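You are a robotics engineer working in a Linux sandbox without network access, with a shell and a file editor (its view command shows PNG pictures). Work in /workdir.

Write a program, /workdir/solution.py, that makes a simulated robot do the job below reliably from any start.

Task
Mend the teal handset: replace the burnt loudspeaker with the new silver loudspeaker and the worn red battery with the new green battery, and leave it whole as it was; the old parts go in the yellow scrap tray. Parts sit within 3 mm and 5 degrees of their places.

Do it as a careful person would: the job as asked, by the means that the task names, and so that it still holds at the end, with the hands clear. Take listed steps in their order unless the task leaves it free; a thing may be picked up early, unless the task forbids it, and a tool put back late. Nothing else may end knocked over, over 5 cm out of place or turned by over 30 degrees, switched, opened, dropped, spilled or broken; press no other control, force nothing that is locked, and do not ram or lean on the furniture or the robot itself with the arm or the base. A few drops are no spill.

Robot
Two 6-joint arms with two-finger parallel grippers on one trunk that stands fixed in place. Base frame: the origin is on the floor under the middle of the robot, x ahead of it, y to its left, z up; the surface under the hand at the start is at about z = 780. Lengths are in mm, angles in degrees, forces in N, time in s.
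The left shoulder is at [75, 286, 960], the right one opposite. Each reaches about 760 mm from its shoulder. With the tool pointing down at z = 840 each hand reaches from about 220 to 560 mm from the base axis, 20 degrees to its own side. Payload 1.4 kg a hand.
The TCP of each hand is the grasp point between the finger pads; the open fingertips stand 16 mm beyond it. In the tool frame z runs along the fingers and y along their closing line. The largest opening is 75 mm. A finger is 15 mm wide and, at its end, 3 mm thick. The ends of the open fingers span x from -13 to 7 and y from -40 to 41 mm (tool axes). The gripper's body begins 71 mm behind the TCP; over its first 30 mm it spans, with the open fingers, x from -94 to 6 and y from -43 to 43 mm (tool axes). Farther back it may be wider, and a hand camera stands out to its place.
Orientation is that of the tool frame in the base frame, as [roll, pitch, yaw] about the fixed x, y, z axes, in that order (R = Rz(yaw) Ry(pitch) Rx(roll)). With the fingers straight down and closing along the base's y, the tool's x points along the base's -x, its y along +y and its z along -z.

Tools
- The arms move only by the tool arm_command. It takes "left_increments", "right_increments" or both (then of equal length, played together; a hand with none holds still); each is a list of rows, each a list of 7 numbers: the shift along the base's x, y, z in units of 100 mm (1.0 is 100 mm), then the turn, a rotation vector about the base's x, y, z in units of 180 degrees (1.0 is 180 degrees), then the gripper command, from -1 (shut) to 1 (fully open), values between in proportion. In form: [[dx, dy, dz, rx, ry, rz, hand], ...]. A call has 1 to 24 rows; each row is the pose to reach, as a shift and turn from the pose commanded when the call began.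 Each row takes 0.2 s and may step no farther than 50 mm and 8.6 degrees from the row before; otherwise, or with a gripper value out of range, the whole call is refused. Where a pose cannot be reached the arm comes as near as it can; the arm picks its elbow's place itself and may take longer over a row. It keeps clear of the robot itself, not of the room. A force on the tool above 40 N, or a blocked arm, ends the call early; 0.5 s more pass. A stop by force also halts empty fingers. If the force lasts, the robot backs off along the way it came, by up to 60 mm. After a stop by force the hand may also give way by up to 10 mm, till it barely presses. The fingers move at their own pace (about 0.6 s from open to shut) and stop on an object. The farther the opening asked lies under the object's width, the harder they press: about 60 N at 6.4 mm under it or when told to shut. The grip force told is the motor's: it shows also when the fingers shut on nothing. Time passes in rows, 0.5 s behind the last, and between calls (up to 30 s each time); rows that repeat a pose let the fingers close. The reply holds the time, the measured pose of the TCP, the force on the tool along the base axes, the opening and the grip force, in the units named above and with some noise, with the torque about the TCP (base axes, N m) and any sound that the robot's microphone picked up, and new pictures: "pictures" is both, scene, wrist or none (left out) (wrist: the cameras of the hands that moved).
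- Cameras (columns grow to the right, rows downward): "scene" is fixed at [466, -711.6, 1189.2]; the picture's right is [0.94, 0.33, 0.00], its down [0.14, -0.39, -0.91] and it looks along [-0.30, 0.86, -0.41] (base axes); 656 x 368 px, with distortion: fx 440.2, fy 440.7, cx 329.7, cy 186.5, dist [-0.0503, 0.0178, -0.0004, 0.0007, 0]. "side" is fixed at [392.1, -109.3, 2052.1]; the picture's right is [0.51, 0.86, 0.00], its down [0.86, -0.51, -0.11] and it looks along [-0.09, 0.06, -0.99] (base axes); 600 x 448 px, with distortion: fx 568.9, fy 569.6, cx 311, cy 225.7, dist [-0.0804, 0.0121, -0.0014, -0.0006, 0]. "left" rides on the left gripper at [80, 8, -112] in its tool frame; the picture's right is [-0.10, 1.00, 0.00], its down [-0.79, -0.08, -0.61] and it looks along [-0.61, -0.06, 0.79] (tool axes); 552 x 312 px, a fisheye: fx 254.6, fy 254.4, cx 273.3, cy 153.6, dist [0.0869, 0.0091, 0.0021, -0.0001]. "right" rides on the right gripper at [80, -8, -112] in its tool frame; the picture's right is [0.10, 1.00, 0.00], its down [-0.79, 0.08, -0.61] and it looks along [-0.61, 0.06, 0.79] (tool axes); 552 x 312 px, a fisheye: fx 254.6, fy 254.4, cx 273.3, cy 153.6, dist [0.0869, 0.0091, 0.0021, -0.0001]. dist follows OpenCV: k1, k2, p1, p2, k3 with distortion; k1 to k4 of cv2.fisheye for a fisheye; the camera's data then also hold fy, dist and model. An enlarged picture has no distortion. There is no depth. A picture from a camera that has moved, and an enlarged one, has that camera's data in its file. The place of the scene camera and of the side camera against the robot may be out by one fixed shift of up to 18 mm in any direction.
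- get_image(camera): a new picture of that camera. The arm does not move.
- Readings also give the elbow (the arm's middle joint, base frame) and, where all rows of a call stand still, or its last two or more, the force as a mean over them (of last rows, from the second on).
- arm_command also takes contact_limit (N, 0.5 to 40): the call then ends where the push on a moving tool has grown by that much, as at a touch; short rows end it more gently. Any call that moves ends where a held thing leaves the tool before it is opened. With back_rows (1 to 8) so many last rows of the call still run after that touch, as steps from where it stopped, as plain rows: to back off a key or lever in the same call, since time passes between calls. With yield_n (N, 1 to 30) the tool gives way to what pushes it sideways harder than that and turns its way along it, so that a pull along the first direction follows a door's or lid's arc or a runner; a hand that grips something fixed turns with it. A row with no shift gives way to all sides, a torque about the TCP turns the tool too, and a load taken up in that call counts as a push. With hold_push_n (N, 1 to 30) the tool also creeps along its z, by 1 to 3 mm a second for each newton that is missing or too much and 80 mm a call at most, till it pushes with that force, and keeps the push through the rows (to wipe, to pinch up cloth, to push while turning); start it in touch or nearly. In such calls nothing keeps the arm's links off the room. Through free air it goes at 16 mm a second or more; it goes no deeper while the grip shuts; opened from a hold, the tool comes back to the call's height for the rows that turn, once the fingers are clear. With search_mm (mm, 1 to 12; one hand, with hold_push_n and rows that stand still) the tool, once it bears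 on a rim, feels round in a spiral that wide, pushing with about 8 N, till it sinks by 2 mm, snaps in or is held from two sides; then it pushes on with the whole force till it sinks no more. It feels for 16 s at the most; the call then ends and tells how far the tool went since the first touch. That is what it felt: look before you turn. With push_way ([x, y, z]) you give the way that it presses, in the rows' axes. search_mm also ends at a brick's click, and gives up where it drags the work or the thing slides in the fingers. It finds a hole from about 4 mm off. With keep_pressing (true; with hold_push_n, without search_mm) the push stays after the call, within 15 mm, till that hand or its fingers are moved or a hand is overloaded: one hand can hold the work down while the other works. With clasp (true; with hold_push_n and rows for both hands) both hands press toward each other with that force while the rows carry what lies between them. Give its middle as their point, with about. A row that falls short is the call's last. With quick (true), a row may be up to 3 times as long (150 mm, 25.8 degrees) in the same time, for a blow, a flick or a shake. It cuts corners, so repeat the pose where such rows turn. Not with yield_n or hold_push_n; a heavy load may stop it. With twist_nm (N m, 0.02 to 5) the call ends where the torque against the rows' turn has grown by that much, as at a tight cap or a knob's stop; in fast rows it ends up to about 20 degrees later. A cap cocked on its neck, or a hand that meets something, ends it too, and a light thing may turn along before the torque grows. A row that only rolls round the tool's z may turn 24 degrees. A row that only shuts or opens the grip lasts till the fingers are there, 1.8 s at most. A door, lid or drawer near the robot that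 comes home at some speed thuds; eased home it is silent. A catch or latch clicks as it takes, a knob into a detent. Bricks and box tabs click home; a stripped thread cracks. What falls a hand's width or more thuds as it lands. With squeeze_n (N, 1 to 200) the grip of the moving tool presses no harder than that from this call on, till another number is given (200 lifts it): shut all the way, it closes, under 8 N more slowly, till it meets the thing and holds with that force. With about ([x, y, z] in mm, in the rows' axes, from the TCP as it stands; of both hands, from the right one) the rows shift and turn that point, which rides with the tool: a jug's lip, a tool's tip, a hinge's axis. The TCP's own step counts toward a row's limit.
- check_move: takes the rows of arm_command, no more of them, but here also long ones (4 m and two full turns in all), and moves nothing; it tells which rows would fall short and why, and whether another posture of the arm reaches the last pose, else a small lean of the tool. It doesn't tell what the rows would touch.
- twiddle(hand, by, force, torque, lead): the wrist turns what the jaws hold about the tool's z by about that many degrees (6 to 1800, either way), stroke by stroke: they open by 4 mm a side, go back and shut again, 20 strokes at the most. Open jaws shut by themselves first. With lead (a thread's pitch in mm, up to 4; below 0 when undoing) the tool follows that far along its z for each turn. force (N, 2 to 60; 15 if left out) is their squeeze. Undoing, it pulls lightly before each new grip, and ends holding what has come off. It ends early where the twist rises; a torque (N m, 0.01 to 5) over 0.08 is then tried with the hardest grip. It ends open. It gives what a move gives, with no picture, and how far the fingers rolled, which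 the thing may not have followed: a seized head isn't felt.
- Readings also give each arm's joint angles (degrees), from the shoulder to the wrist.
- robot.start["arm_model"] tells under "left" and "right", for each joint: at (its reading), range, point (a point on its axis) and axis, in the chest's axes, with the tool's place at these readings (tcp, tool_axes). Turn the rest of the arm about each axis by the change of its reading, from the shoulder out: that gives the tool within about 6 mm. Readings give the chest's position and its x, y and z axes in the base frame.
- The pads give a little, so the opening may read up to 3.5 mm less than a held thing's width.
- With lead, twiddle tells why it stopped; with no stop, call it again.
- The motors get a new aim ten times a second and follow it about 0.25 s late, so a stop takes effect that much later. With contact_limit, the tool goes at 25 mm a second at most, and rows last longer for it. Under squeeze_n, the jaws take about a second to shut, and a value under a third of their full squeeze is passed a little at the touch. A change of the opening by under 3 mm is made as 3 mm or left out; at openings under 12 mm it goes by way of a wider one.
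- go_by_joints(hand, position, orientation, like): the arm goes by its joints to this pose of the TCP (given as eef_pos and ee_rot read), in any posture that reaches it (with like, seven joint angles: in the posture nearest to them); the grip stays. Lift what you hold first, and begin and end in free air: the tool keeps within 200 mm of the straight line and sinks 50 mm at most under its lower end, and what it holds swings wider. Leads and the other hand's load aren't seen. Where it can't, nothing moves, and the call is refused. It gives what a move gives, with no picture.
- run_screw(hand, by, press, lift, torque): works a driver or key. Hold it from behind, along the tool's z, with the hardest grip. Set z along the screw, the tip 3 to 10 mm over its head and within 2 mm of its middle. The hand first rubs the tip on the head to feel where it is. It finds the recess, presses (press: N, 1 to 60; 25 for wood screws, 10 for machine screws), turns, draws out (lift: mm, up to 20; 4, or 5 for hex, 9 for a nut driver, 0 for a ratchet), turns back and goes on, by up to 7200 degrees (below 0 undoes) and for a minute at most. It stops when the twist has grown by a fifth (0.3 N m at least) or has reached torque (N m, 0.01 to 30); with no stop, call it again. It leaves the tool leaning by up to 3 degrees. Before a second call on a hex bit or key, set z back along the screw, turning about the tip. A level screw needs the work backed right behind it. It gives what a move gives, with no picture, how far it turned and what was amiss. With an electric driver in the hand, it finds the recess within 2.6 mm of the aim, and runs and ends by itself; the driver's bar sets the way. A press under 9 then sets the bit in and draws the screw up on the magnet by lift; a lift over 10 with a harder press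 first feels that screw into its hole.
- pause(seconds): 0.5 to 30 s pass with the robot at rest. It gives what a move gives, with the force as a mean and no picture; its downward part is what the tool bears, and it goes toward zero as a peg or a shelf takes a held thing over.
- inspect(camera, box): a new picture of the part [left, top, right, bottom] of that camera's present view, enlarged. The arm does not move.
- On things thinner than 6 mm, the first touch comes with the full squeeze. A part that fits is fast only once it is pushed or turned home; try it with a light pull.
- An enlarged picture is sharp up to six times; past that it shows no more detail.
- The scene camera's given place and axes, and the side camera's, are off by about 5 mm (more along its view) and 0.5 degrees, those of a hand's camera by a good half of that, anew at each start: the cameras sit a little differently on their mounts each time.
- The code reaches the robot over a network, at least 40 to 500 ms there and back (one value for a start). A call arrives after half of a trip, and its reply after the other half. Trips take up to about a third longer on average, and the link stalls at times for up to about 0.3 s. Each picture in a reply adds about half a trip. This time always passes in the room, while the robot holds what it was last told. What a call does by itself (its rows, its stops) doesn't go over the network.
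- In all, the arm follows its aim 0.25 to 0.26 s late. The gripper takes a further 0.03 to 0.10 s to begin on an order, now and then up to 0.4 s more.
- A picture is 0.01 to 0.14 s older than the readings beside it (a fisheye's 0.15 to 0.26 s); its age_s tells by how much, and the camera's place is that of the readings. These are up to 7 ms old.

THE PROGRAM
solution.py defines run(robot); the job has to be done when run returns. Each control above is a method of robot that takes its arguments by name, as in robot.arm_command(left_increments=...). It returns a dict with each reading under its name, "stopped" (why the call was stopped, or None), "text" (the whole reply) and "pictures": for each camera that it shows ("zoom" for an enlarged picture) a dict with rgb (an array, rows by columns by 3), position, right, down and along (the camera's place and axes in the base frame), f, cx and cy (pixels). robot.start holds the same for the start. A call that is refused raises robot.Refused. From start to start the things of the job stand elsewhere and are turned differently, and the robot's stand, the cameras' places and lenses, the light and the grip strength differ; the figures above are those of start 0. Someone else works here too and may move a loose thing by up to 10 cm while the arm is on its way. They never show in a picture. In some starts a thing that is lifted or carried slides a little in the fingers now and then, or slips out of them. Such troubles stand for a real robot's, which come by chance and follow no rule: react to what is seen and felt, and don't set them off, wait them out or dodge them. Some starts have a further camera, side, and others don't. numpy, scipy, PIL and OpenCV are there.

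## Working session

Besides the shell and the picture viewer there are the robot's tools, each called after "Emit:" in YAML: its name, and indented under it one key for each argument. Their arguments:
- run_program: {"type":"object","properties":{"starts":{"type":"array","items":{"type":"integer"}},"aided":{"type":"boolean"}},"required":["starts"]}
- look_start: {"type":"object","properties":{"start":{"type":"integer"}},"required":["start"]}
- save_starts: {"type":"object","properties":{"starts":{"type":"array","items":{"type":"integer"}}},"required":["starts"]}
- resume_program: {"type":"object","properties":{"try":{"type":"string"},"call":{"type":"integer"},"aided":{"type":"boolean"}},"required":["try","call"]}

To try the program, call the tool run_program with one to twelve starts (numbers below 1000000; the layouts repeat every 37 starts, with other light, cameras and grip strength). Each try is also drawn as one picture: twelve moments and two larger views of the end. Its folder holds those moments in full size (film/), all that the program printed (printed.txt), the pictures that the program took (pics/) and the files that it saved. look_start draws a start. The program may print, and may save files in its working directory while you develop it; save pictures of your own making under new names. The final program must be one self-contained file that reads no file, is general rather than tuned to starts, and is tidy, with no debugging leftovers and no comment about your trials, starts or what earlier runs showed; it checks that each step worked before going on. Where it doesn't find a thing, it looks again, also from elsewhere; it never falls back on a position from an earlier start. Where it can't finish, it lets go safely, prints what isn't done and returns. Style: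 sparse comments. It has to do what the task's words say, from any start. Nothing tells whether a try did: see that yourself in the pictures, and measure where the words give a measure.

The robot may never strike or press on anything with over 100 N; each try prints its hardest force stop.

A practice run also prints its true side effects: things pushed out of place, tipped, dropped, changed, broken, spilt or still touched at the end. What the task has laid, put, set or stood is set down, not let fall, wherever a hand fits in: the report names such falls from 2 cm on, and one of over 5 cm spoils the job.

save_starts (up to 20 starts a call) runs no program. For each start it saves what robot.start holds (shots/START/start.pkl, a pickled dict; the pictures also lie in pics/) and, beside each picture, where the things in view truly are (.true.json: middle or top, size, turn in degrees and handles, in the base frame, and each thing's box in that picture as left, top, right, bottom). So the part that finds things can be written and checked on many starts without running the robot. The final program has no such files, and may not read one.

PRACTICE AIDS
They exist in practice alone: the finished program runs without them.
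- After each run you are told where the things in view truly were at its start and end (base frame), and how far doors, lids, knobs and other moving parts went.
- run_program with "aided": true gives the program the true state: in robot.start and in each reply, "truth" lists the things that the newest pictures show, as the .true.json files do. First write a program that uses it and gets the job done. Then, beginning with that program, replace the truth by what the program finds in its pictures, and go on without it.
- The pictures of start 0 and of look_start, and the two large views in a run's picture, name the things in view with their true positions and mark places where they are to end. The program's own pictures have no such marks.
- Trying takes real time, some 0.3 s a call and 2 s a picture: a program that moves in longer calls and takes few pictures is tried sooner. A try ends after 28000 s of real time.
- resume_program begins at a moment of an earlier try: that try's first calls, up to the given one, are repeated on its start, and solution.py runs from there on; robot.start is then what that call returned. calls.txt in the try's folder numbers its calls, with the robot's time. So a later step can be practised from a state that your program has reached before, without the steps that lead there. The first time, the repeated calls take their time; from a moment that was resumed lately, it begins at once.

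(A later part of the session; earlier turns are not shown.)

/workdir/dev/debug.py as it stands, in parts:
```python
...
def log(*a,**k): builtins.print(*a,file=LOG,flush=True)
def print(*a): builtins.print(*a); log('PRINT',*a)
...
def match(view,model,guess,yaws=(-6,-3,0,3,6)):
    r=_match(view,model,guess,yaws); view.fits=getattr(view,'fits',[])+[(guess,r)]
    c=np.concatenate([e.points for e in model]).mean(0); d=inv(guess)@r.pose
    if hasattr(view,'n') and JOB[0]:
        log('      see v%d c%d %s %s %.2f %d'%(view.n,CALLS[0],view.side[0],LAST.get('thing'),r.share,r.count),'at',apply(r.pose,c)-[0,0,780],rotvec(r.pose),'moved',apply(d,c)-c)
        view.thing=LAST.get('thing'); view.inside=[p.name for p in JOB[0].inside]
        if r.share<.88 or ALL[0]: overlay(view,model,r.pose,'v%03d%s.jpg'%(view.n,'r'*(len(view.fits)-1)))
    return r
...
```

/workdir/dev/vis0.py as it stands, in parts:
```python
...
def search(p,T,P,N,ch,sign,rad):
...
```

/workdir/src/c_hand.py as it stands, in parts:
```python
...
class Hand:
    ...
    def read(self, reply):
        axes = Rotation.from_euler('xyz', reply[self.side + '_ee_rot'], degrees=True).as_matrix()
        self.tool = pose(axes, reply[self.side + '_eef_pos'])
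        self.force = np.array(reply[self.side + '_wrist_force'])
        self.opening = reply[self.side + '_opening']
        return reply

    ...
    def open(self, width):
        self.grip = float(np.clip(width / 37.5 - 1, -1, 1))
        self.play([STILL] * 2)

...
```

```bash
cd /workdir && cat > dev/slides.py <<'EOF'
import sys,glob,re
import numpy as np
for f in sorted(sum([glob.glob('runs/%s/log.txt'%a) for a in sys.argv[1:]],[])):
    L=open(f).read().split('\n'); held=None; last=''
    for i,l in enumerate(L):
        m=re.match(r'  \* take c\d+ (\w+)',l)
        if m: part=m[1]; held=None
        k=re.search(r' n(\d+) \[(.*?)\] -> \[(.*?)\] F \[(.*?)\] op ([\d.]+)',l)
        if k:
            last=l
            if k[1]=='3' and not any(float(x) for x in k[2].split()): held=part
            if k[1]=='2' and not any(float(x) for x in k[2].split()): held=None
            if 'left the tool' in l or 'slid' in l or 'thud' in l: print(f[5:16],l.strip()[:220])
        s=re.search(r'see v(\d+) c\d+ \w (\w+) ([\d.]+) \d+ at \[(.*?)\] \[(.*?)\] moved \[(.*?)\]',l)
        if s and held and s[2].startswith(held):
            mv=np.array(s[6].split(),float); r=np.array(s[5].split(),float)
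            if np.linalg.norm(mv)>2.6 or np.abs(r[:2]).max()>5: print(f[5:16],'v'+s[1],s[2],s[3],'rot',r,'moved',mv,'|',last.strip()[:45])
EOF
python3 dev/slides.py '04[2345]_*'
```

```text
042_start1/ v106 silver_loudspeaker 1.00 rot [ 8.24 -1.51 -2.24] moved [ 1.36 -1.03  0.04] | c314 l t321 n3 [ 1.9 -0.2 25.9] -> [508.6 147
043_start12 v44 silver_loudspeaker 1.00 rot [-1.43 -5.09 23.64] moved [ 1.09 -0.36  0.13] | c248 r t324 n4 [ 0.4  0.4 31.9] -> [439.6 -49
044_start20 v39 burnt_loudspeaker 1.00 rot [ 1.26  2.1  -0.65] moved [2.09 0.32 3.3 ] | c208 l t270 n3 [ 1.  -0.4 25.7] -> [467.   49
044_start39 v54 silver_loudspeaker 0.95 rot [-2.31  1.96 -0.9 ] moved [-0.35 -2.    1.97] | c307 l t345 n5 [ 0.2  0.3 45.6] -> [340.9 -72
045_start23 v25 red_battery 0.95 rot [-15.81  -1.92  -1.14] moved [-1.87 17.57 10.97] | c107 l t135 n2 [  1.3 -67.1   0.2] -> [457.3 
045_start23 v38 burnt_loudspeaker 0.36 rot [-0.17 -0.28 -1.28] moved [ -0.5  -10.21 -39.87] | c195 l t254 n2 [  0.6 -54.6  -0.3] -> [458.8 
045_start23 v40 burnt_loudspeaker 1.00 rot [ 1.1  -0.48 -1.28] moved [0.91 0.68 4.81] | c195 l t254 n2 [  0.6 -54.6  -0.3] -> [458.8 
045_start40 v19 red_battery 0.98 rot [ 0.7   0.07 -1.56] moved [-0.7   1.11 30.26] | c94 l t130 n6 [   3.1 -191.3    1.1] -> [405.
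045_start40 v44 inner_frame 0.98 rot [  0.17 -14.61  -2.66] moved [ 0.02 -0.45  0.5 ] | c212 l t282 n4 [ 0.1 -0.1 38.9] -> [335.2  -1
045_start40 c277 l t364 n5 [ 0.1 -0.3 43.3] -> [398.6 277.   37.8] F [ 0.7  0.5 -1.8] op 9.5 q113/40  > stopped in row 2 (left hand): the held thing left the tool; the commanded pose is now the measured one
045_start40 v62 burnt_loudspeaker 1.00 rot [ 2.45  0.22 -1.64] moved [ 4.57  3.54 -0.73] | c284 l t374 n4 [ -3.3 126.7  -1.3] -> [398.6 
045_start41 v112 inner_frame 0.86 rot [ -0.14 -18.75   3.87] moved [-0.16 -0.38  0.16] | c286 l t292 n4 [ 0.1 -0.1 35. ] -> [296.6 -19
045_start41 v120 burnt_loudspeaker 0.30 rot [0.44 0.16 5.04] moved [  7.72 -25.   -22.03] | c327 l t338 n2 [  0.1 -36.5  -0.2] -> [357.3 
045_start41 v122 burnt_loudspeaker 0.38 rot [0.69 0.15 5.04] moved [ -1.94  -7.57 -16.37] | c327 l t338 n2 [  0.1 -36.5  -0.2] -> [357.3 
045_start41 v123 burnt_loudspeaker 0.38 rot [0.89 0.28 5.04] moved [  2.63 -19.95 -16.68] | c327 l t338 n2 [  0.1 -36.5  -0.2] -> [357.3 
045_start41 v124 burnt_loudspeaker 0.36 rot [-0.45 -0.31  5.04] moved [  4.71   7.13 -19.55] | c327 l t338 n2 [  0.1 -36.5  -0.2] -> [357.3 
045_start41 v125 burnt_loudspeaker 0.34 rot [-0.43 -0.09  5.04] moved [12.81 15.28 58.77] | c336 l t344 n6 [-133.7 -155.    -0.4] -> [224
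045_start41 v127 burnt_loudspeaker 0.23 rot [-0.06 -0.15  5.04] moved [  0.6   11.98 -19.01] | c336 l t344 n6 [-133.7 -155.    -0.4] -> [224
045_start41 v128 burnt_loudspeaker 0.34 rot [-0.53 -0.29  5.04] moved [-8.55 14.3  58.31] | c336 l t344 n6 [-133.7 -155.    -0.4] -> [224
045_start41 v129 burnt_loudspeaker 0.19 rot [-0.37 -0.07  5.04] moved [-19.56  -0.62  21.73] | c336 l t344 n6 [-133.7 -155.    -0.4] -> [224
045_start41 v130 burnt_loudspeaker 0.11 rot [ 0.01 -0.    5.04] moved [13.49 12.2   5.03] | c343 l t348 n5 [139.3  87.8  -0.1] -> [363.6 
045_start41 v132 burnt_loudspeaker 0.30 rot [ 0.02 -0.    5.04] moved [ 15.45  10.08 -21.41] | c343 l t348 n5 [139.3  87.8  -0.1] -> [363.6 
045_start41 v133 burnt_loudspeaker 0.39 rot [-0.23  1.05  5.04] moved [  5.54 -26.23  -1.17] | c343 l t348 n5 [139.3  87.8  -0.1] -> [363.6 
045_start41 v134 burnt_loudspeaker 0.38 rot [0.38 0.68 5.06] moved [  6.03 -33.11 -21.25] | c343 l t348 n5 [139.3  87.8  -0.1] -> [363.6 
045_start41 v135 burnt_loudspeaker 0.39 rot [ 0.17 -0.25  5.04] moved [-14.28  13.16 -19.92] | c350 l t352 n2 [33.3 56.8 -0. ] -> [396.7 110
045_start41 v137 burnt_loudspeaker 0.45 rot [-0.24 -0.49  5.04] moved [ 2.94 -9.04 19.07] | c350 l t352 n2 [33.3 56.8 -0. ] -> [396.7 110
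045_start41 v138 burnt_loudspeaker 0.43 rot [-0.37 -0.43  5.04] moved [-3.93 -2.63 -4.09] | c350 l t352 n2 [33.3 56.8 -0. ] -> [396.7 110
045_start41 v139 burnt_loudspeaker 0.38 rot [0.04 0.24 5.04] moved [ 10.9  -14.82  -2.3 ] | c350 l t352 n2 [33.3 56.8 -0. ] -> [396.7 110
045_start41 v140 burnt_loudspeaker 0.02 rot [-0.   -0.    5.04] moved [ -8.15 -24.71  -9.69] | c357 l t356 n5 [-68.  142.9   0.1] -> [328.6 
045_start41 v142 burnt_loudspeaker 0.79 rot [ 0.8  -1.82  5.04] moved [ 2.47 55.74 77.  ] | c357 l t356 n5 [-68.  142.9   0.1] -> [328.6 
045_start41 v143 burnt_loudspeaker 0.78 rot [ 0.43 -2.33  5.03] moved [-9.62 56.76 77.29] | c357 l t356 n5 [-68.  142.9   0.1] -> [328.6 
045_start41 v144 burnt_loudspeaker 0.32 rot [ 1.06 -0.14  5.03] moved [ 10.17 -29.8    0.12] | c357 l t356 n5 [-68.  142.9   0.1] -> [328.6 
045_start41 v145 burnt_loudspeaker 0.11 rot [-0.05  0.11  5.04] moved [  4.05 -24.12 -17.32] | c364 l t360 n2 [ 29.2 -29.3  -0. ] -> [358.2 
045_start41 v147 burnt_loudspeaker 0.38 rot [-0.13 -0.47  5.03] moved [  4.17 -22.53 -24.3 ] | c364 l t360 n2 [ 29.2 -29.3  -0. ] -> [358.2 
045_start41 v148 burnt_loudspeaker 0.27 rot [-0.41  0.17  5.04] moved [-2.4  -0.29  4.72] | c364 l t360 n2 [ 29.2 -29.3  -0. ] -> [358.2 
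045_start41 v149 burnt_loudspeaker 0.30 rot [ 0.48 -0.02  5.04] moved [ 0.69 -0.19  4.87] | c364 l t360 n2 [ 29.2 -29.3  -0. ] -> [358.2 
045_start41 v150 burnt_loudspeaker 0.31 rot [ 0.33 -0.15  5.04] moved [ 20.23 -12.71  26.3 ] | c371 l t364 n5 [-104.3 -103.9    0. ] -> [253
045_start41 v152 burnt_loudspeaker 0.32 rot [ 0.04 -0.29  5.04] moved [-11.78  -4.4   36.77] | c371 l t364 n5 [-104.3 -103.9    0. ] -> [253
045_start41 v153 burnt_loudspeaker 0.32 rot [-0.1  -0.99  5.04] moved [  7.31  -9.6  -10.8 ] | c371 l t364 n5 [-104.3 -103.9    0. ] -> [253
045_start41 v154 burnt_loudspeaker 0.46 rot [ 0.03 -0.22  5.04] moved [ 7.21 -4.1  -5.4 ] | c371 l t364 n5 [-104.3 -103.9    0. ] -> [253
045_start41 v155 burnt_loudspeaker 0.07 rot [0.01 0.01 5.04] moved [ 4.77 -4.09  1.78] | c378 l t369 n6 [208.   0.  -0.] -> [459.8 119
045_start41 v157 burnt_loudspeaker 0.38 rot [0.03 0.02 5.04] moved [ 5.67 11.65 -5.02] | c378 l t369 n6 [208.   0.  -0.] -> [459.8 119
045_start41 v158 burnt_loudspeaker 0.32 rot [-0.21 -0.17  5.04] moved [ 16.46   9.5  -23.39] | c378 l t369 n6 [208.   0.  -0.] -> [459.8 119
045_start41 v159 burnt_loudspeaker 0.41 rot [ 0.81 -0.65  5.04] moved [-34.16 -20.46 -77.37] | c378 l t369 n6 [208.   0.  -0.] -> [459.8 119
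045_start41 v160 burnt_loudspeaker 0.38 rot [-0.16  0.02  5.04] moved [-4.24 25.98 43.4 ] | c385 l t374 n6 [-177.    73.7    0. ] -> [284
045_start41 v162 burnt_loudspeaker 0.12 rot [-0.09 -0.03  5.04] moved [ -1.58 -19.79 -12.82] | c385 l t374 n6 [-177.    73.7    0. ] -> [284
045_start41 v163 burnt_loudspeaker 0.34 rot [-0.24 -0.44  5.04] moved [ -6.26 -10.05  12.83] | c385 l t374 n6 [-177.    73.7    0. ] -> [284
045_start41 v164 burnt_loudspeaker 0.18 rot [-0.16  0.11  5.04] moved [ -8.87  77.45 107.7 ] | c385 l t374 n6 [-177.    73.7    0. ] -> [284
045_start41 v165 burnt_loudspeaker 0.23 rot [-0.12 -0.11  5.04] moved [-5.27 26.84 25.62] | c392 l t378 n5 [  -0.1 -147.2    0.4] -> [282
045_start41 v167 burnt_loudspeaker 0.42 rot [ 0.54 -0.25  5.04] moved [ 12.91  14.03 -18.55] | c392 l t378 n5 [  -0.1 -147.2    0.4] -> [282
045_start41 v168 burnt_loudspeaker 0.36 rot [0.04 0.71 5.04] moved [ -8.91 -18.69  -1.78] | c392 l t378 n5 [  -0.1 -147.2    0.4] -> [282
045_start41 v169 burnt_loudspeaker 0.23 rot [-0.24 -0.03  5.04] moved [-24.68  -0.26  32.55] | c392 l t378 n5 [  -0.1 -147.2    0.4] -> [282
045_start41 v170 burnt_loudspeaker 0.25 rot [-0.07 -0.04  5.04] moved [-15.71   5.35  17.55] | c399 l t383 n6 [147.4 147.6   0.1] -> [431.9 
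045_start41 v172 burnt_loudspeaker 0.39 rot [-2.27  0.51  5.03] moved [ 6.45 39.85 31.79] | c399 l t383 n6 [147.4 147.6   0.1] -> [431.9 
045_start41 v173 burnt_loudspeaker 0.00 rot [0.   0.   5.04] moved [ 4.36  3.4  -2.91] | c399 l t383 n6 [147.4 147.6   0.1] -> [431.9 
045_start41 v174 burnt_loudspeaker 0.36 rot [-0.16 -0.52  5.04] moved [-12.64 -28.09 -24.34] | c399 l t383 n6 [147.4 147.6   0.1] -> [431.9 
045_start41 v175 burnt_loudspeaker 0.14 rot [0.04 0.02 5.04] moved [-22.49   1.24  33.73] | c406 l t387 n5 [  -0.2 -147.6   -0.3] -> [431
045_start41 v177 burnt_loudspeaker 0.20 rot [-0.   -0.08  5.04] moved [ 18.75 -25.88 -15.35] | c406 l t387 n5 [  -0.2 -147.6   -0.3] -> [431
045_start41 v178 burnt_loudspeaker 0.29 rot [-0.27 -0.53  5.04] moved [-29.18 -20.1    1.88] | c406 l t387 n5 [  -0.2 -147.6   -0.3] -> [431
045_start41 v179 burnt_loudspeaker 0.23 rot [0.52 1.02 5.04] moved [  0.69 -33.07 -15.8 ] | c406 l t387 n5 [  -0.2 -147.6   -0.3] -> [431
045_start41 v181 burnt_loudspeaker 0.30 rot [0.26 0.13 5.04] moved [  7.3  -25.64 -22.56] | c416 l t395 n2 [ -0.2 -35.5   0.2] -> [357.7 
045_start41 v183 burnt_loudspeaker 0.45 rot [1.33 0.1  5.04] moved [ -0.2   -6.95 -14.75] | c416 l t395 n2 [ -0.2 -35.5   0.2] -> [357.7 
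045_start41 v184 burnt_loudspeaker 0.29 rot [-0.22  0.05  5.04] moved [ 3.88 -2.73  3.38] | c416 l t395 n2 [ -0.2 -35.5   0.2] -> [357.7 
045_start41 v185 burnt_loudspeaker 0.45 rot [-0.39 -0.91  5.04] moved [-5.84 -6.17 18.28] | c416 l t395 n2 [ -0.2 -35.5   0.2] -> [357.7 
045_start41 v186 burnt_loudspeaker 0.34 rot [-0.46 -0.26  5.04] moved [12.19 15.09 58.38] | c425 l t400 n6 [-133.4 -154.3   -0.4] -> [223
045_start41 v188 burnt_loudspeaker 0.34 rot [-0.34 -0.38  5.04] moved [-9.08 14.39 58.74] | c425 l t400 n6 [-133.4 -154.3   -0.4] -> [223
045_start41 v189 burnt_loudspeaker 0.23 rot [-0.03  0.44  5.04] moved [ 1.63 36.    5.21] | c425 l t400 n6 [-133.4 -154.3   -0.4] -> [223
045_start41 v190 burnt_loudspeaker 0.14 rot [-0.09 -0.26  5.04] moved [-18.05 -31.99 -10.24] | c425 l t400 n6 [-133.4 -154.3   -0.4] -> [223
045_start41 v191 burnt_loudspeaker 0.29 rot [0.08 0.23 5.04] moved [-26.07  -1.33  -3.53] | c432 l t404 n5 [114.4 113.5  -0.1] -> [339.1 
045_start41 v193 burnt_loudspeaker 0.11 rot [ 0.02 -0.01  5.04] moved [16.81 16.05  2.29] | c432 l t404 n5 [114.4 113.5  -0.1] -> [339.1 
045_start41 v195 burnt_loudspeaker 0.41 rot [-0.01  1.47  5.04] moved [  5.86 -30.42  -1.  ] | c432 l t404 n5 [114.4 113.5  -0.1] -> [339.1 
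045_start41 v196 burnt_loudspeaker 0.11 rot [-0.02 -0.02  5.04] moved [-5.13 -3.45  4.01] | c439 l t409 n8 [166.1 184.3   0.1] -> [503.8 
045_start41 v198 burnt_loudspeaker 0.04 rot [-0.    0.    5.04] moved [-0.7   2.87 -1.79] | c439 l t409 n8 [166.1 184.3   0.1] -> [503.8 
045_start41 v199 burnt_loudspeaker 0.00 rot [ 0.   -0.    5.04] moved [-3.92  1.01 -0.5 ] | c439 l t409 n8 [166.1 184.3   0.1] -> [503.8 
045_start41 v200 burnt_loudspeaker 0.16 rot [-0.06  0.04  5.04] moved [ 3.16 -8.84 24.44] | c439 l t409 n8 [166.1 184.3   0.1] -> [503.8 
045_start41 v201 burnt_loudspeaker 0.11 rot [-0.07 -0.04  5.04] moved [ 11.08 -23.9  -19.8 ] | c446 l t414 n5 [-146.9  -40.1   -0.5] -> [357
045_start41 v203 burnt_loudspeaker 0.43 rot [1.2  0.16 5.04] moved [ 2.4  -3.06  0.31] | c446 l t414 n5 [-146.9  -40.1   -0.5] -> [357
045_start41 v204 burnt_loudspeaker 0.04 rot [0.   0.   5.04] moved [ 4.19  0.72 -1.42] | c446 l t414 n5 [-146.9  -40.1   -0.5] -> [357
045_start41 v205 burnt_loudspeaker 0.12 rot [-0.11  0.    5.04] moved [-0.43  4.76 12.99] | c446 l t414 n5 [-146.9  -40.1   -0.5] -> [357
045_start41 v206 burnt_loudspeaker 0.25 rot [ 0.83 -0.18  5.04] moved [ -6.13 -32.92 -37.2 ] | c454 l t420 n6 [   0.2 -207.7    0.4] -> [356
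045_start41 v208 burnt_loudspeaker 0.32 rot [-0.83 -0.12  5.04] moved [26.36 22.55 51.72] | c454 l t420 n6 [   0.2 -207.7    0.4] -> [356
045_start41 v209 burnt_loudspeaker 0.26 rot [-0.22  0.1   5.04] moved [19.66 -9.67 32.67] | c459 l t423 n5 [-103.8  104.8   -0.3] -> [253
045_start41 v211 burnt_loudspeaker 0.16 rot [-0.02  0.08  5.04] moved [ 1.8   2.46 -2.18] | c459 l t423 n5 [-103.8  104.8   -0.3] -> [253
045_start41 v212 burnt_loudspeaker 0.41 rot [1.75 1.14 5.04] moved [ 18.93 -13.84 -23.56] | c459 l t423 n5 [-103.8  104.8   -0.3] -> [253
045_start41 v213 burnt_loudspeaker 0.32 rot [-0.13 -0.67  5.04] moved [-10.58  -5.01  34.66] | c459 l t423 n5 [-103.8  104.8   -0.3] -> [253
045_start41 v214 burnt_loudspeaker 0.09 rot [-0.01 -0.01  5.04] moved [  4.89 -13.59 -18.75] | c466 l t428 n6 [208.    0.    0.4] -> [460.5 
045_start41 v216 burnt_loudspeaker 0.29 rot [-0.12 -0.11  5.04] moved [ 23.92  11.18 -12.52] | c466 l t428 n6 [208.    0.    0.4] -> [460.5 
045_start41 v217 burnt_loudspeaker 0.43 rot [ 1.69 -0.88  5.04] moved [-14.34 -10.96 -18.74] | c466 l t428 n6 [208.    0.    0.4] -> [460.5 
045_start41 v218 burnt_loudspeaker 0.45 rot [-0.04 -1.15  5.04] moved [ 3.25 -7.98 17.75] | c466 l t428 n6 [208.    0.    0.4] -> [460.5 
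045_start41 v219 burnt_loudspeaker 0.38 rot [-0.38  0.02  5.04] moved [-4.84 23.03 34.21] | c474 l t434 n6 [-177.4   73.4   -0.2] -> [284
045_start41 v222 burnt_loudspeaker 0.16 rot [-0.05  0.12  5.04] moved [-16.37  22.3    2.76] | c474 l t434 n6 [-177.4   73.4   -0.2] -> [284
045_start41 v223 burnt_loudspeaker 0.14 rot [-0.1  -0.07  5.04] moved [ -3.51 -19.56 -12.68] | c474 l t434 n6 [-177.4   73.4   -0.2] -> [284
045_start41 v224 burnt_loudspeaker 0.23 rot [-0.04 -0.03  5.04] moved [-5.53 23.99 15.24] | c481 l t438 n5 [  -0.  -147.1   -0.1] -> [283
045_start41 v226 burnt_loudspeaker 0.38 rot [0.17 0.61 5.04] moved [-10.7  -23.15  -7.4 ] | c481 l t438 n5 [  -0.  -147.1   -0.1] -> [283
045_start41 v227 burnt_loudspeaker 0.27 rot [-0.27 -0.02  5.04] moved [12.   -7.44  9.68] | c481 l t438 n5 [  -0.  -147.1   -0.1] -> [283
045_start41 v228 burnt_loudspeaker 0.32 rot [0.06 0.33 5.04] moved [ 22.07 -17.71   6.72] | c481 l t438 n5 [  -0.  -147.1   -0.1] -> [283
045_start41 v229 burnt_loudspeaker 0.27 rot [0.35 0.06 5.04] moved [-21.58  -7.39 -11.9 ] | c488 l t443 n6 [147.2 147.5   0.1] -> [430.9 
045_start41 v231 burnt_loudspeaker 0.11 rot [-0.   -0.    5.04] moved [ 6.9  -7.38 -8.08] | c488 l t443 n6 [147.2 147.5   0.1] -> [430.9 
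045_start41 v232 burnt_loudspeaker 0.39 rot [-1.88 -0.29  5.04] moved [ 5.47 32.66 31.16] | c488 l t443 n6 [147.2 147.5   0.1] -> [430.9 
045_start41 v233 burnt_loudspeaker 0.11 rot [-0.05  0.01  5.04] moved [-21.34  -4.66  32.41] | c488 l t443 n6 [147.2 147.5   0.1] -> [430.9 
045_start41 v234 burnt_loudspeaker 0.13 rot [0.03 0.01 5.04] moved [-22.67   0.68  32.94] | c495 l t448 n5 [  -0.  -147.4   -0.2] -> [431
045_start41 v236 burnt_loudspeaker 0.18 rot [0.42 0.45 5.04] moved [  4.76 -36.35 -27.44] | c495 l t448 n5 [  -0.  -147.4   -0.2] -> [431
045_start41 v237 burnt_loudspeaker 0.34 rot [1.13 0.5  5.04] moved [21.26 30.49 14.03] | c495 l t448 n5 [  -0.  -147.4   -0.2] -> [431
045_start41 v238 burnt_loudspeaker 0.16 rot [0.05 0.05 5.04] moved [ 3.25  3.1  22.43] | c495 l t448 n5 [  -0.  -147.4   -0.2] -> [431
045_start41 v240 burnt_loudspeaker 0.32 rot [ 0.12 -0.1   5.04] moved [-10.82 -20.49 -21.69] | c506 l t456 n2 [  0.3 -35.8   0.3] -> [358.1 
045_start41 v242 burnt_loudspeaker 0.32 rot [-0.36 -0.42  5.04] moved [ -3.95  -5.06 -12.69] | c506 l t456 n2 [  0.3 -35.8   0.3] -> [358.1 
045_start41 v243 burnt_loudspeaker 0.43 rot [0.83 0.11 5.04] moved [ -0.47  -7.19 -15.57] | c506 l t456 n2 [  0.3 -35.8   0.3] -> [358.1 
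045_start41 v244 burnt_loudspeaker 0.36 rot [0.25 0.12 5.04] moved [  6.21 -24.51 -31.94] | c506 l t456 n2 [  0.3 -35.8   0.3] -> [358.1 
< truncated lines 109-300 >
...4 47.66] | c382 l t504 n5 [  -0.1 -146.8    0.3] -> [335
045_start43 v130 burnt_loudspeaker 0.16 rot [-0.2   0.1  -3.36] moved [-19.1   -3.44  42.55] | c389 l t511 n6 [147.  147.3  -0.2] -> [481.8 
045_start43 v132 burnt_loudspeaker 0.00 rot [ 0.   -0.   -3.36] moved [-5.14 -3.34  2.91] | c389 l t511 n6 [147.  147.3  -0.2] -> [481.8 
045_start43 v133 burnt_loudspeaker 0.21 rot [-0.32  0.1  -3.36] moved [-16.84 -12.23   4.93] | c389 l t511 n6 [147.  147.3  -0.2] -> [481.8 
045_start43 v134 burnt_loudspeaker 0.36 rot [-0.09  0.7  -3.36] moved [12.07 36.63 38.37] | c389 l t511 n6 [147.  147.3  -0.2] -> [481.8 
045_start43 v135 burnt_loudspeaker 0.16 rot [ 0.14 -0.   -3.36] moved [-18.69  25.33  -0.37] | c396 l t518 n5 [   0.2 -147.7   -0.1] -> [482
045_start43 v137 burnt_loudspeaker 0.39 rot [ 0.2   0.58 -3.36] moved [  6.7 -15.4  -6.7] | c396 l t518 n5 [   0.2 -147.7   -0.1] -> [482
045_start43 v138 burnt_loudspeaker 0.36 rot [ 0.14  0.44 -3.36] moved [-4.11 -2.93 -4.83] | c396 l t518 n5 [   0.2 -147.7   -0.1] -> [482
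045_start43 v139 burnt_loudspeaker 0.21 rot [ 0.04  0.06 -3.36] moved [-27.54 -24.75  -6.71] | c396 l t518 n5 [   0.2 -147.7   -0.1] -> [482
045_start43 v141 burnt_loudspeaker 0.38 rot [-0.35  0.1  -3.37] moved [ 3.98 34.   75.2 ] | c406 l t528 n1 [ 0.9 -8.6  0.1] -> [409.4 201
045_start43 v143 burnt_loudspeaker 0.43 rot [ 0.91  0.21 -3.36] moved [ -0.11  -9.78 -14.81] | c406 l t528 n1 [ 0.9 -8.6  0.1] -> [409.4 201
045_start43 v144 burnt_loudspeaker 0.43 rot [-0.56 -0.05 -3.37] moved [19.35 40.95 70.96] | c406 l t528 n1 [ 0.9 -8.6  0.1] -> [409.4 201
045_start43 v145 burnt_loudspeaker 0.45 rot [-0.91 -0.21 -3.36] moved [ 7.96 21.29 73.36] | c406 l t528 n1 [ 0.9 -8.6  0.1] -> [409.4 201
045_start43 v146 burnt_loudspeaker 0.45 rot [ 0.63 -0.21 -3.37] moved [-11.54 -17.32  -4.24] | c415 l t537 n8 [ 137.1 -137.4   -5.4] -> [544
045_start43 v148 burnt_loudspeaker 0.29 rot [-0.7   0.02 -3.37] moved [-38.83  -6.46  32.88] | c415 l t537 n8 [ 137.1 -137.4   -5.4] -> [544
045_start43 v149 burnt_loudspeaker 0.25 rot [ 0.55  0.15 -3.36] moved [14.63 11.28 -0.06] | c415 l t537 n8 [ 137.1 -137.4   -5.4] -> [544
045_start43 v150 burnt_loudspeaker 0.20 rot [-0.    0.1  -3.36] moved [-10.16 -15.78  17.34] | c415 l t537 n8 [ 137.1 -137.4   -5.4] -> [544
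045_start43 v151 burnt_loudspeaker 0.00 rot [-0.    0.   -3.36] moved [ 3.48  2.84 -2.47] | c423 l t546 n8 [-137.3  240.8    5.5] -> [408
045_start43 v153 burnt_loudspeaker 0.25 rot [ 0.1   0.29 -3.36] moved [ 3.81 -0.44  0.48] | c423 l t546 n8 [-137.3  240.8    5.5] -> [408
045_start43 v154 burnt_loudspeaker 0.32 rot [ 0.04  0.41 -3.36] moved [4.82 2.52 6.93] | c423 l t546 n8 [-137.3  240.8    5.5] -> [408
045_start43 v155 burnt_loudspeaker 0.41 rot [-1.69  0.27 -3.39] moved [ 9.4  47.96 61.  ] | c423 l t546 n8 [-137.3  240.8    5.5] -> [408
045_start43 v156 burnt_loudspeaker 0.11 rot [ 0.01  0.   -3.36] moved [-5.13 -2.65  3.72] | c430 l t553 n6 [   0.1 -207.6   -0. ] -> [409
045_start43 v158 burnt_loudspeaker 0.16 rot [-0.19 -0.38 -3.36] moved [  1.8   41.93 108.93] | c434 l t557 n5 [-104.2  104.2    0. ] -> [305
045_start43 v160 burnt_loudspeaker 0.29 rot [-0.06  0.19 -3.36] moved [-6.09 -0.08  9.08] | c434 l t557 n5 [-104.2  104.2    0. ] -> [305
045_start43 v161 burnt_loudspeaker 0.43 rot [ 0.42  0.12 -3.36] moved [ 10.14  -9.13 -13.86] | c434 l t557 n5 [-104.2  104.2    0. ] -> [305
045_start43 v162 burnt_loudspeaker 0.41 rot [ 1.24 -0.23 -3.37] moved [ 4.53 10.55 -0.38] | c434 l t557 n5 [-104.2  104.2    0. ] -> [305
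045_start43 v163 burnt_loudspeaker 0.02 rot [ 0.   -0.   -3.36] moved [-20.36 -14.52  12.65] | c441 l t564 n6 [208.1   0.    0.2] -> [511.8 
045_start43 v165 burnt_loudspeaker 0.55 rot [-0.43 -0.85 -3.36] moved [24.05 -7.46 26.29] | c441 l t564 n6 [208.1   0.    0.2] -> [511.8 
045_start43 v166 burnt_loudspeaker 0.30 rot [-0.32 -0.09 -3.36] moved [-2.61 -5.56 -0.3 ] | c441 l t564 n6 [208.1   0.    0.2] -> [511.8 
045_start43 v167 burnt_loudspeaker 0.27 rot [ 0.18 -0.51 -3.36] moved [-0.63 -5.47 -8.08] | c441 l t564 n6 [208.1   0.    0.2] -> [511.8 
045_start43 v168 burnt_loudspeaker 0.38 rot [-0.16 -0.35 -3.36] moved [ -7.02 -12.93  -6.71] | c448 l t571 n6 [-177.3   73.5   -0.1] -> [335
045_start43 v170 burnt_loudspeaker 0.30 rot [ 0.39 -1.14 -3.36] moved [-2.65  5.42  7.81] | c448 l t571 n6 [-177.3   73.5   -0.1] -> [335
045_start43 v171 burnt_loudspeaker 0.36 rot [ 0.05  0.11 -3.36] moved [21.88 10.35 31.01] | c448 l t571 n6 [-177.3   73.5   -0.1] -> [335
045_start43 v172 burnt_loudspeaker 0.36 rot [-0.06  0.22 -3.36] moved [ 1.47 26.14 24.15] | c454 l t578 n5 [   0.  -146.9    0.2] -> [335
045_start43 v174 burnt_loudspeaker 0.38 rot [ 0.35  1.11 -3.36] moved [ -7.16 -14.61   2.55] | c454 l t578 n5 [   0.  -146.9    0.2] -> [335
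045_start43 v175 burnt_loudspeaker 0.41 rot [-0.14  0.44 -3.36] moved [ 20.16   4.6  -85.41] | c454 l t578 n5 [   0.  -146.9    0.2] -> [335
045_start43 v176 burnt_loudspeaker 0.19 rot [-0.13  0.08 -3.36] moved [-19.37  -5.41  39.86] | c460 l t584 n6 [147.  147.1  -0. ] -> [483.1 
045_start43 v179 burnt_loudspeaker 0.18 rot [ 0.11 -0.01 -3.36] moved [-20.8   24.38   3.92] | c465 l t590 n5 [  -0.3 -147.2   -0.4] -> [481
045_start43 v181 burnt_loudspeaker 0.34 rot [-0.03  0.38 -3.36] moved [ 4.92 -2.46 -1.76] | c465 l t590 n5 [  -0.3 -147.2   -0.4] -> [481
045_start43 v182 burnt_loudspeaker 0.41 rot [-0.21  0.58 -3.36] moved [  4.78 -16.04 -11.36] | c465 l t590 n5 [  -0.3 -147.2   -0.4] -> [481
045_start43 v183 burnt_loudspeaker 0.43 rot [ 0.63 -1.2  -3.36] moved [  3.79 -10.36  24.57] | c465 l t590 n5 [  -0.3 -147.2   -0.4] -> [481
045_start43 v185 burnt_loudspeaker 0.39 rot [-0.74 -0.11 -3.36] moved [ 4.26 33.12 72.69] | c475 l t600 n1 [ 0.9 -8.7  0.4] -> [409.6 201
045_start43 v187 burnt_loudspeaker 0.43 rot [-0.63  0.08 -3.36] moved [19.55 41.72 71.51] | c475 l t600 n1 [ 0.9 -8.7  0.4] -> [409.6 201
045_start43 v188 burnt_loudspeaker 0.45 rot [ 0.08  0.34 -3.36] moved [-5.73 -7.18 18.13] | c475 l t600 n1 [ 0.9 -8.7  0.4] -> [409.6 201
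045_start43 v189 burnt_loudspeaker 0.41 rot [-0.16  0.33 -3.36] moved [ 8.18 22.17 75.89] | c475 l t600 n1 [ 0.9 -8.7  0.4] -> [409.6 201
045_start43 v190 burnt_loudspeaker 0.11 rot [-0.03 -0.   -3.36] moved [-19.36  -1.12  32.65] | c484 l t607 n3 [ 80.4 -10.9  -0.1] -> [488.5 
045_start43 v192 burnt_loudspeaker 0.29 rot [-0.15  0.06 -3.36] moved [ 5.63 -1.88  3.19] | c484 l t607 n3 [ 80.4 -10.9  -0.1] -> [488.5 
045_start43 v193 burnt_loudspeaker 0.43 rot [ 0.32 -0.3  -3.36] moved [ -7.59  -7.86 -12.18] | c484 l t607 n3 [ 80.4 -10.9  -0.1] -> [488.5 
045_start43 v194 burnt_loudspeaker 0.39 rot [ 1.42 -0.28 -3.38] moved [-1.3  -4.86  1.41] | c484 l t607 n3 [ 80.4 -10.9  -0.1] -> [488.5 
045_start43 v195 burnt_loudspeaker 0.00 rot [-0.    0.   -3.36] moved [ 2.74  3.56 -2.94] | c491 l t614 n4 [-80.4 114.6  -0.3] -> [409.4 
045_start43 v197 burnt_loudspeaker 0.32 rot [ 0.41  0.   -3.36] moved [ 4.62 -5.29 -3.17] | c491 l t614 n4 [-80.4 114.6  -0.3] -> [409.4 
045_start43 v198 burnt_loudspeaker 0.34 rot [-1.27  0.3  -3.37] moved [-1.76  8.17 21.6 ] | c491 l t614 n4 [-80.4 114.6  -0.3] -> [409.4 
045_start43 v199 burnt_loudspeaker 0.34 rot [ 0.49 -0.06 -3.36] moved [4.94 4.32 8.87] | c491 l t614 n4 [-80.4 114.6  -0.3] -> [409.4 
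045_start43 v200 burnt_loudspeaker 0.14 rot [ 0.02  0.01 -3.36] moved [-12.8  -12.89  -2.54] | c499 l t622 n6 [  -0.1 -208.4    0.1] -> [408
045_start43 v202 burnt_loudspeaker 0.34 rot [ 0.13  0.04 -3.36] moved [17.09 14.4   1.98] | c499 l t622 n6 [  -0.1 -208.4    0.1] -> [408
045_start43 v203 burnt_loudspeaker 0.14 rot [-0.03 -0.02 -3.36] moved [-15.86  10.8  -20.71] | c504 l t628 n5 [-103.9  104.1   -0. ] -> [304
045_start43 v205 burnt_loudspeaker 0.30 rot [ 0.11 -0.46 -3.37] moved [  6.99 -13.79   0.53] | c504 l t628 n5 [-103.9  104.1   -0. ] -> [304
045_start43 v206 burnt_loudspeaker 0.46 rot [ 1.12 -0.08 -3.36] moved [  4.01 -11.36   3.35] | c504 l t628 n5 [-103.9  104.1   -0. ] -> [304
045_start43 v207 burnt_loudspeaker 0.38 rot [ 0.8  -0.72 -3.36] moved [  9.97 -10.14  31.74] | c504 l t628 n5 [-103.9  104.1   -0. ] -> [304
045_start43 v208 burnt_loudspeaker 0.41 rot [-0.02  0.26 -3.36] moved [-5.16  1.46 38.48] | c511 l t634 n3 [30.5 73.7  0.1] -> [335.8 274
045_start43 v210 burnt_loudspeaker 0.45 rot [-0.76 -0.33 -3.37] moved [  5.9  -11.7   -1.24] | c511 l t634 n3 [30.5 73.7  0.1] -> [335.8 274
045_start43 v211 burnt_loudspeaker 0.36 rot [-0.51  0.88 -3.36] moved [-8.51 36.69 28.33] | c511 l t634 n3 [30.5 73.7  0.1] -> [335.8 274
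045_start43 v212 burnt_loudspeaker 0.39 rot [ 0.17 -0.68 -3.36] moved [23.23 11.53 32.76] | c511 l t634 n3 [30.5 73.7  0.1] -> [335.8 274
045_start43 v213 burnt_loudspeaker 0.38 rot [-0.05  0.07 -3.36] moved [ 1.21 28.05 30.37] | c519 l t643 n5 [  -0.1 -147.    -0.4] -> [334
045_start43 v215 burnt_loudspeaker 0.32 rot [ 0.01  0.31 -3.36] moved [ 14.96 -25.66 -18.3 ] | c519 l t643 n5 [  -0.1 -147.    -0.4] -> [334
045_start43 v216 burnt_loudspeaker 0.36 rot [ 0.46  1.07 -3.36] moved [ -7.33 -13.79   2.97] | c519 l t643 n5 [  -0.1 -147.    -0.4] -> [334
045_start43 v217 burnt_loudspeaker 0.22 rot [-0.15  0.09 -3.36] moved [-21.33 -10.23  30.24] | c526 l t650 n6 [147.2 146.9  -0. ] -> [481.7 
045_start43 v219 burnt_loudspeaker 0.12 rot [ 0.04  0.05 -3.36] moved [ 7.57 11.49 16.38] | c526 l t650 n6 [147.2 146.9  -0. ] -> [481.7 
045_start43 v220 burnt_loudspeaker 0.15 rot [-0.01 -0.02 -3.36] moved [-19.52  27.95  10.64] | c531 l t656 n5 [   0.2 -147.3    0.2] -> [481
045_start43 v222 burnt_loudspeaker 0.38 rot [ 0.33  0.08 -3.36] moved [ -0.11 -19.17  -1.27] | c531 l t656 n5 [   0.2 -147.3    0.2] -> [481
045_start43 v223 burnt_loudspeaker 0.41 rot [ 0.22 -0.49 -3.36] moved [ 4.02 -9.97 24.68] | c531 l t656 n5 [   0.2 -147.3    0.2] -> [481
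045_start43 v224 burnt_loudspeaker 0.32 rot [-0.16 -0.03 -3.36] moved [ 12.89 -13.78   2.68] | c531 l t656 n5 [   0.2 -147.3    0.2] -> [481
045_start43 v226 burnt_loudspeaker 0.41 rot [-0.24  0.05 -3.36] moved [ 3.85 33.25 73.03] | c541 l t666 n1 [ 1.1 -8.4  0.4] -> [409.3 200
045_start43 v228 burnt_loudspeaker 0.45 rot [ 0.91  0.02 -3.37] moved [ -0.05  -9.76 -14.73] | c541 l t666 n1 [ 1.1 -8.4  0.4] -> [409.3 200
045_start43 v229 burnt_loudspeaker 0.30 rot [-0.22  0.02 -3.36] moved [ 5.25  1.15 11.81] | c541 l t666 n1 [ 1.1 -8.4  0.4] -> [409.3 200
045_start43 v230 burnt_loudspeaker 0.39 rot [-0.42  0.48 -3.37] moved [ 7.95 19.54 68.51] | c541 l t666 n1 [ 1.1 -8.4  0.4] -> [409.3 200
045_start43 v231 burnt_loudspeaker 0.29 rot [ 0.09  0.16 -3.36] moved [15.4  13.34 22.01] | c550 l t674 n3 [-53.  -69.8  -0. ] -> [356.9 
045_start43 v233 burnt_loudspeaker 0.39 rot [-0.11  0.16 -3.36] moved [ 4.78 -6.68 -9.76] | c550 l t674 n3 [-53.  -69.8  -0. ] -> [356.9 
045_start43 v234 burnt_loudspeaker 0.38 rot [ 0.07  0.62 -3.36] moved [-10.61 -23.82  -6.17] | c550 l t674 n3 [-53.  -69.8  -0. ] -> [356.9 
045_start43 v235 burnt_loudspeaker 0.38 rot [ 0.5   0.71 -3.36] moved [ 26.7  -22.72 -75.04] | c550 l t674 n3 [-53.  -69.8  -0. ] -> [356.9 
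045_start43 v236 burnt_loudspeaker 0.14 rot [-0.04 -0.01 -3.36] moved [-20.16  -5.59  35.96] | c557 l t680 n5 [134.5  56.9  -0.1] -> [490.2 
045_start43 v238 burnt_loudspeaker 0.43 rot [-0.61 -0.37 -3.37] moved [-3.76 -6.73 -9.48] | c557 l t680 n5 [134.5  56.9  -0.1] -> [490.2 
045_start43 v239 burnt_loudspeaker 0.30 rot [-0.27  0.42 -3.36] moved [ 6.18 -1.17  4.56] | c557 l t680 n5 [134.5  56.9  -0.1] -> [490.2 
045_start43 v240 burnt_loudspeaker 0.50 rot [-0.08 -0.02 -3.36] moved [-16.44  19.19   2.76] | c557 l t680 n5 [134.5  56.9  -0.1] -> [490.2 
045_start43 v241 burnt_loudspeaker 0.46 rot [ 0.55 -0.36 -3.37] moved [-11.71 -17.52  -4.47] | c564 l t688 n7 [  55.5 -125.3   -5.3] -> [547
045_start43 v243 burnt_loudspeaker 0.21 rot [ 1.08 -0.31 -3.37] moved [-16.52   2.27 -15.39] | c564 l t688 n7 [  55.5 -125.3   -5.3] -> [547
045_start43 v244 burnt_loudspeaker 0.36 rot [ 0.2   2.05 -3.39] moved [ 32.96 -21.28  -7.38] | c564 l t688 n7 [  55.5 -125.3   -5.3] -> [547
045_start43 v245 burnt_loudspeaker 0.00 rot [ 0.    0.   -3.36] moved [ 5.01  2.05 -1.99] | c570 l t694 n8 [-137.7  241.6    4.9] -> [409
045_start43 v247 burnt_loudspeaker 0.34 rot [ 0.23  0.35 -3.36] moved [ 4.53 -1.64  0.62] | c570 l t694 n8 [-137.7  241.6    4.9] -> [409
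045_start43 v248 burnt_loudspeaker 0.41 rot [-1.31 -0.91 -3.36] moved [10.62 50.71 63.6 ] | c570 l t694 n8 [-137.7  241.6    4.9] -> [409
045_start43 v249 burnt_loudspeaker 0.36 rot [-0.05  0.41 -3.36] moved [5.19 1.52 5.76] | c570 l t694 n8 [-137.7  241.6    4.9] -> [409
045_start43 v250 burnt_loudspeaker 0.11 rot [ 0.01  0.   -3.36] moved [-3.08 -3.02  3.82] | c577 l t701 n6 [  -0.2 -207.9    0.4] -> [408
045_start43 v252 burnt_loudspeaker 0.34 rot [ 0.95  0.16 -3.36] moved [30.06 25.35 30.97] | c577 l t701 n6 [  -0.2 -207.9    0.4] -> [408
045_start43 v253 burnt_loudspeaker 0.16 rot [-0.04 -0.01 -3.36] moved [-11.03   4.6   16.37] | c583 l t708 n5 [-104.1  104.1   -0.1] -> [304
045_start43 v255 burnt_loudspeaker 0.38 rot [-0.14  0.22 -3.36] moved [ 0.4  -0.13 -5.11] | c583 l t708 n5 [-104.1  104.1   -0.1] -> [304
045_start43 v256 burnt_loudspeaker 0.34 rot [ 0.49  0.5  -3.36] moved [  0.46 -10.9    9.57] | c583 l t708 n5 [-104.1  104.1   -0.1] -> [304
045_start43 v257 burnt_loudspeaker 0.39 rot [ 0.56 -0.57 -3.36] moved [  6.63 -22.11  -6.68] | c583 l t708 n5 [-104.1  104.1   -0.1] -> [304
045_start43 v258 burnt_loudspeaker 0.39 rot [ 0.03  0.25 -3.36] moved [-5.15  2.01 39.8 ] | c591 l t716 n3 [30.7 73.3  0.3] -> [334.2 274
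045_start43 v260 burnt_loudspeaker 0.30 rot [ 0.42 -0.39 -3.36] moved [-2.68  6.46  9.81] | c591 l t716 n3 [30.7 73.3  0.3] -> [334.2 274
045_start43 v261 burnt_loudspeaker 0.38 rot [ 0.09 -0.21 -3.36] moved [22.43 11.82 32.34] | c591 l t716 n3 [30.7 73.3  0.3] -> [334.2 274
045_start43 v262 burnt_loudspeaker 0.22 rot [ 0.01 -0.02 -3.36] moved [-20.2   -5.98  34.83] | c597 l t722 n5 [147.5  -0.   -0. ] -> [481.1 
045_start43 v264 burnt_loudspeaker 0.36 rot [ 0.18 -0.1  -3.36] moved [-19.86   8.75   7.48] | c597 l t722 n5 [147.5  -0.   -0. ] -> [481.1 
045_start43 v265 burnt_loudspeaker 0.09 rot [-0.04 -0.   -3.36] moved [-22.58   0.04  32.66] | c597 l t722 n5 [147.5  -0.   -0. ] -> [481.1 
045_start43 v266 burnt_loudspeaker 0.14 rot [ 0.07  0.   -3.36] moved [13.49 -1.05 13.45] | c597 l t722 n5 [147.5  -0.   -0. ] -> [481.1 
045_start43 v267 burnt_loudspeaker 0.18 rot [-0.05 -0.07 -3.36] moved [-16.83  26.81  10.9 ] | c604 l t729 n5 [   0.4 -146.8   -0.3] -> [481
045_start43 v269 burnt_loudspeaker 0.38 rot [ 0.01  0.4  -3.36] moved [-3.27 -2.95 -4.77] | c604 l t729 n5 [   0.4 -146.8   -0.3] -> [481
045_start43 v270 burnt_loudspeaker 0.38 rot [-0.23 -0.61 -3.36] moved [  4.1  -14.83  -3.92] | c604 l t729 n5 [   0.4 -146.8   -0.3] -> [481
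045_start43 v271 burnt_loudspeaker 0.41 rot [ 0.27 -0.54 -3.36] moved [  3.84 -10.11  24.36] | c604 l t729 n5 [   0.4 -146.8   -0.3] -> [481
```

```bash
cd /workdir && for r in 39 40 41 42 43 23; do echo == $r; n=$(grep -n "^DROP" runs/045_start$r/log.txt | tail -1 | cut -d: -f1); tail -n +$n runs/045_start$r/log.txt | grep -E "see v|PRINT" | head -7 | cut -c1-130; done
```

```text
== 39
PRINT Trying again: the cover slipped out of the fingers.
      see v16 c104 l cover 0.29 67 at [377.78 139.71   4.17] [-1.34 -3.6  -4.85] moved [-6.56 -1.5  -0.72]
      see v16 c104 l cover 0.55 126 at [383.59 124.97 -11.26] [   0.97    0.47 -170.9 ] moved [ -4.76   4.67 -16.15]
      see v18 c106 l cover 0.53 121 at [388.73 142.06   0.57] [0.59 0.52 8.99] moved [ 0.34 -2.54 -4.32]
      see v18 c106 l cover 0.57 130 at [386.1  126.74   0.71] [   0.65    1.29 -171.03] moved [-0.02  5.76 -4.19]
      see v19 c111 l cover 0.20 45 at [379.14 233.92 -27.3 ] [ 0.15 -0.25 -0.91] moved [ -4.87 -11.24 -32.19]
      see v19 c111 l cover 0.22 51 at [373.8  212.27 -27.87] [ -0.24  -0.63 179.1 ] moved [  4.48  21.68 -32.76]
== 40
PRINT Trying again: the green battery slipped out of the fingers.
      see v134 c508 r green_battery 0.43 54 at [ 424.91 -171.99   26.12] [ 3.72  2.22 -8.8 ] moved [ 2.75 -5.51 20.19]
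      see v134 c508 r green_battery 0.45 70 at [ 427.06 -176.5    15.99] [ -1.35  -9.42 175.54] moved [-1.65  1.81 10.07]
      see v136 c510 r green_battery 0.40 62 at [ 425.36 -161.96   10.5 ] [-3.33  4.76 -5.7 ] moved [0.84 1.06 4.57]
      see v136 c510 r green_battery 0.56 87 at [ 426.93 -176.07   14.89] [ -1.92 -17.65 173.77] moved [-0.89  4.5   8.97]
      see v137 c515 r green_battery 0.45 57 at [529.72 -34.72 -21.44] [-1.84  0.12 -3.26] moved [  0.61   4.8  -27.37]
      see v137 c515 r green_battery 0.50 63 at [523.88 -54.67  -5.26] [  2.11   0.15 177.58] moved [  8.3    6.85 -11.18]
== 41
PRINT Trying again: the burnt loudspeaker slipped out of the fingers.
      see v119 c326 l scrap_tray 0.88 113 at [372.23 144.54  16.25] [-0.95 -0.74  5.09] moved [-0.08 -1.14 -0.34]
      see v120 c329 l burnt_loudspeaker 0.30 17 at [380.87  99.49 -16.23] [0.44 0.16 5.04] moved [  7.72 -25.   -22.03]
      see v122 c331 l burnt_loudspeaker 0.38 21 at [364.74 136.15 -10.57] [0.69 0.15 5.04] moved [ -1.94  -7.57 -16.37]
      see v123 c332 l burnt_loudspeaker 0.38 21 at [364.75 136.   -10.88] [0.89 0.28 5.04] moved [  2.63 -19.95 -16.68]
      see v124 c333 l burnt_loudspeaker 0.36 20 at [374.18 135.89 -13.75] [-0.45 -0.31  5.04] moved [  4.71   7.13 -19.55]
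      see v125 c338 l burnt_loudspeaker 0.34 19 at [248.54 -14.81  64.57] [-0.43 -0.09  5.04] moved [12.81 15.28 58.77]
== 42
PRINT Trying again: the cover slipped out of the fingers.
      see v14 c74 l cover 0.65 149 at [336.14 133.63 -11.27] [ 0.26 -5.18  8.4 ] moved [ -6.42  -4.96 -16.16]
      see v14 c74 l cover 0.56 129 at [335.49 127.55   0.45] [  -0.25    0.15 -171.65] moved [ 2.26 -0.36 -4.44]
      see v16 c76 l cover 0.57 131 at [338.83 139.34   0.68] [ 0.19 -0.39  8.35] moved [ 0.88 -5.58 -4.22]
      see v16 c76 l cover 0.56 128 at [335.46 127.6    0.43] [  -0.14    0.16 -171.65] moved [-0.78  5.29 -4.46]
      see v17 c81 l cover 0.20 45 at [325.66 214.87 -23.12] [0.14 1.3  1.45] moved [-17.66 -27.36 -28.02]
      see v17 c81 l cover 0.21 48 at [320.82 220.63  -1.11] [  -0.78    0.63 -178.56] moved [17.29 10.06 -6.01]
== 43
PRINT Trying again: the burnt loudspeaker slipped out of the fingers.
      see v41 c246 l scrap_tray 0.91 116 at [398.2  191.51  16.87] [-0.67  1.86 -3.18] moved [0.33 0.05 0.09]
      see v42 c250 l burnt_loudspeaker 0.41 23 at [405.54 230.1   77.1 ] [-0.64  0.17 -3.36] moved [ 3.91 32.66 71.3 ]
      see v44 c252 l burnt_loudspeaker 0.29 16 at [389.39 191.53  18.51] [-0.27  0.14 -3.36] moved [ 5.32  1.65 12.71]
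      see v45 c253 l burnt_loudspeaker 0.34 19 at [405.61 228.08  71.64] [-0.43 -0.09 -3.36] moved [ 7.99 18.65 65.84]
      see v46 c258 l burnt_loudspeaker 0.21 12 at [363.   142.89  33.39] [ 0.03 -0.1  -3.36] moved [14.78 15.33 27.59]
      see v48 c260 l burnt_loudspeaker 0.38 21 at [399.3  156.01  -3.86] [-0.05  0.36 -3.36] moved [ 1.65 -9.92 -9.66]
== 23
PRINT Trying again: the cover slipped out of the fingers.
      see v133 c483 l cover 0.16 36 at [404.58 223.65 -14.49] [-0.13  0.47  5.81] moved [ -0.41 -10.82 -19.39]
      see v133 c483 l cover 0.17 38 at [409.03 216.03   4.37] [ -9.86   0.91 178.33] moved [-9.24  6.95 -0.53]
      see v135 c485 l cover 0.65 149 at [403.3  219.44 -18.54] [ 1.06 -3.85 13.25] moved [ -4.92 -12.24 -23.43]
      see v135 c485 l cover 0.55 126 at [404.11 214.54  -3.1 ] [  -0.47    0.76 -166.7 ] moved [ 0.38  5.8  -7.99]
      see v136 c490 l cover 0.55 104 at [404.58 211.25  -0.85] [-0.11 -0.16 13.08] moved [ 8.71 25.29 -5.74]
      see v136 c490 l cover 0.53 105 at [404.25 190.5   -0.81] [  -0.14   -0.14 -166.93] moved [ -7.87 -16.76  -5.71]
```

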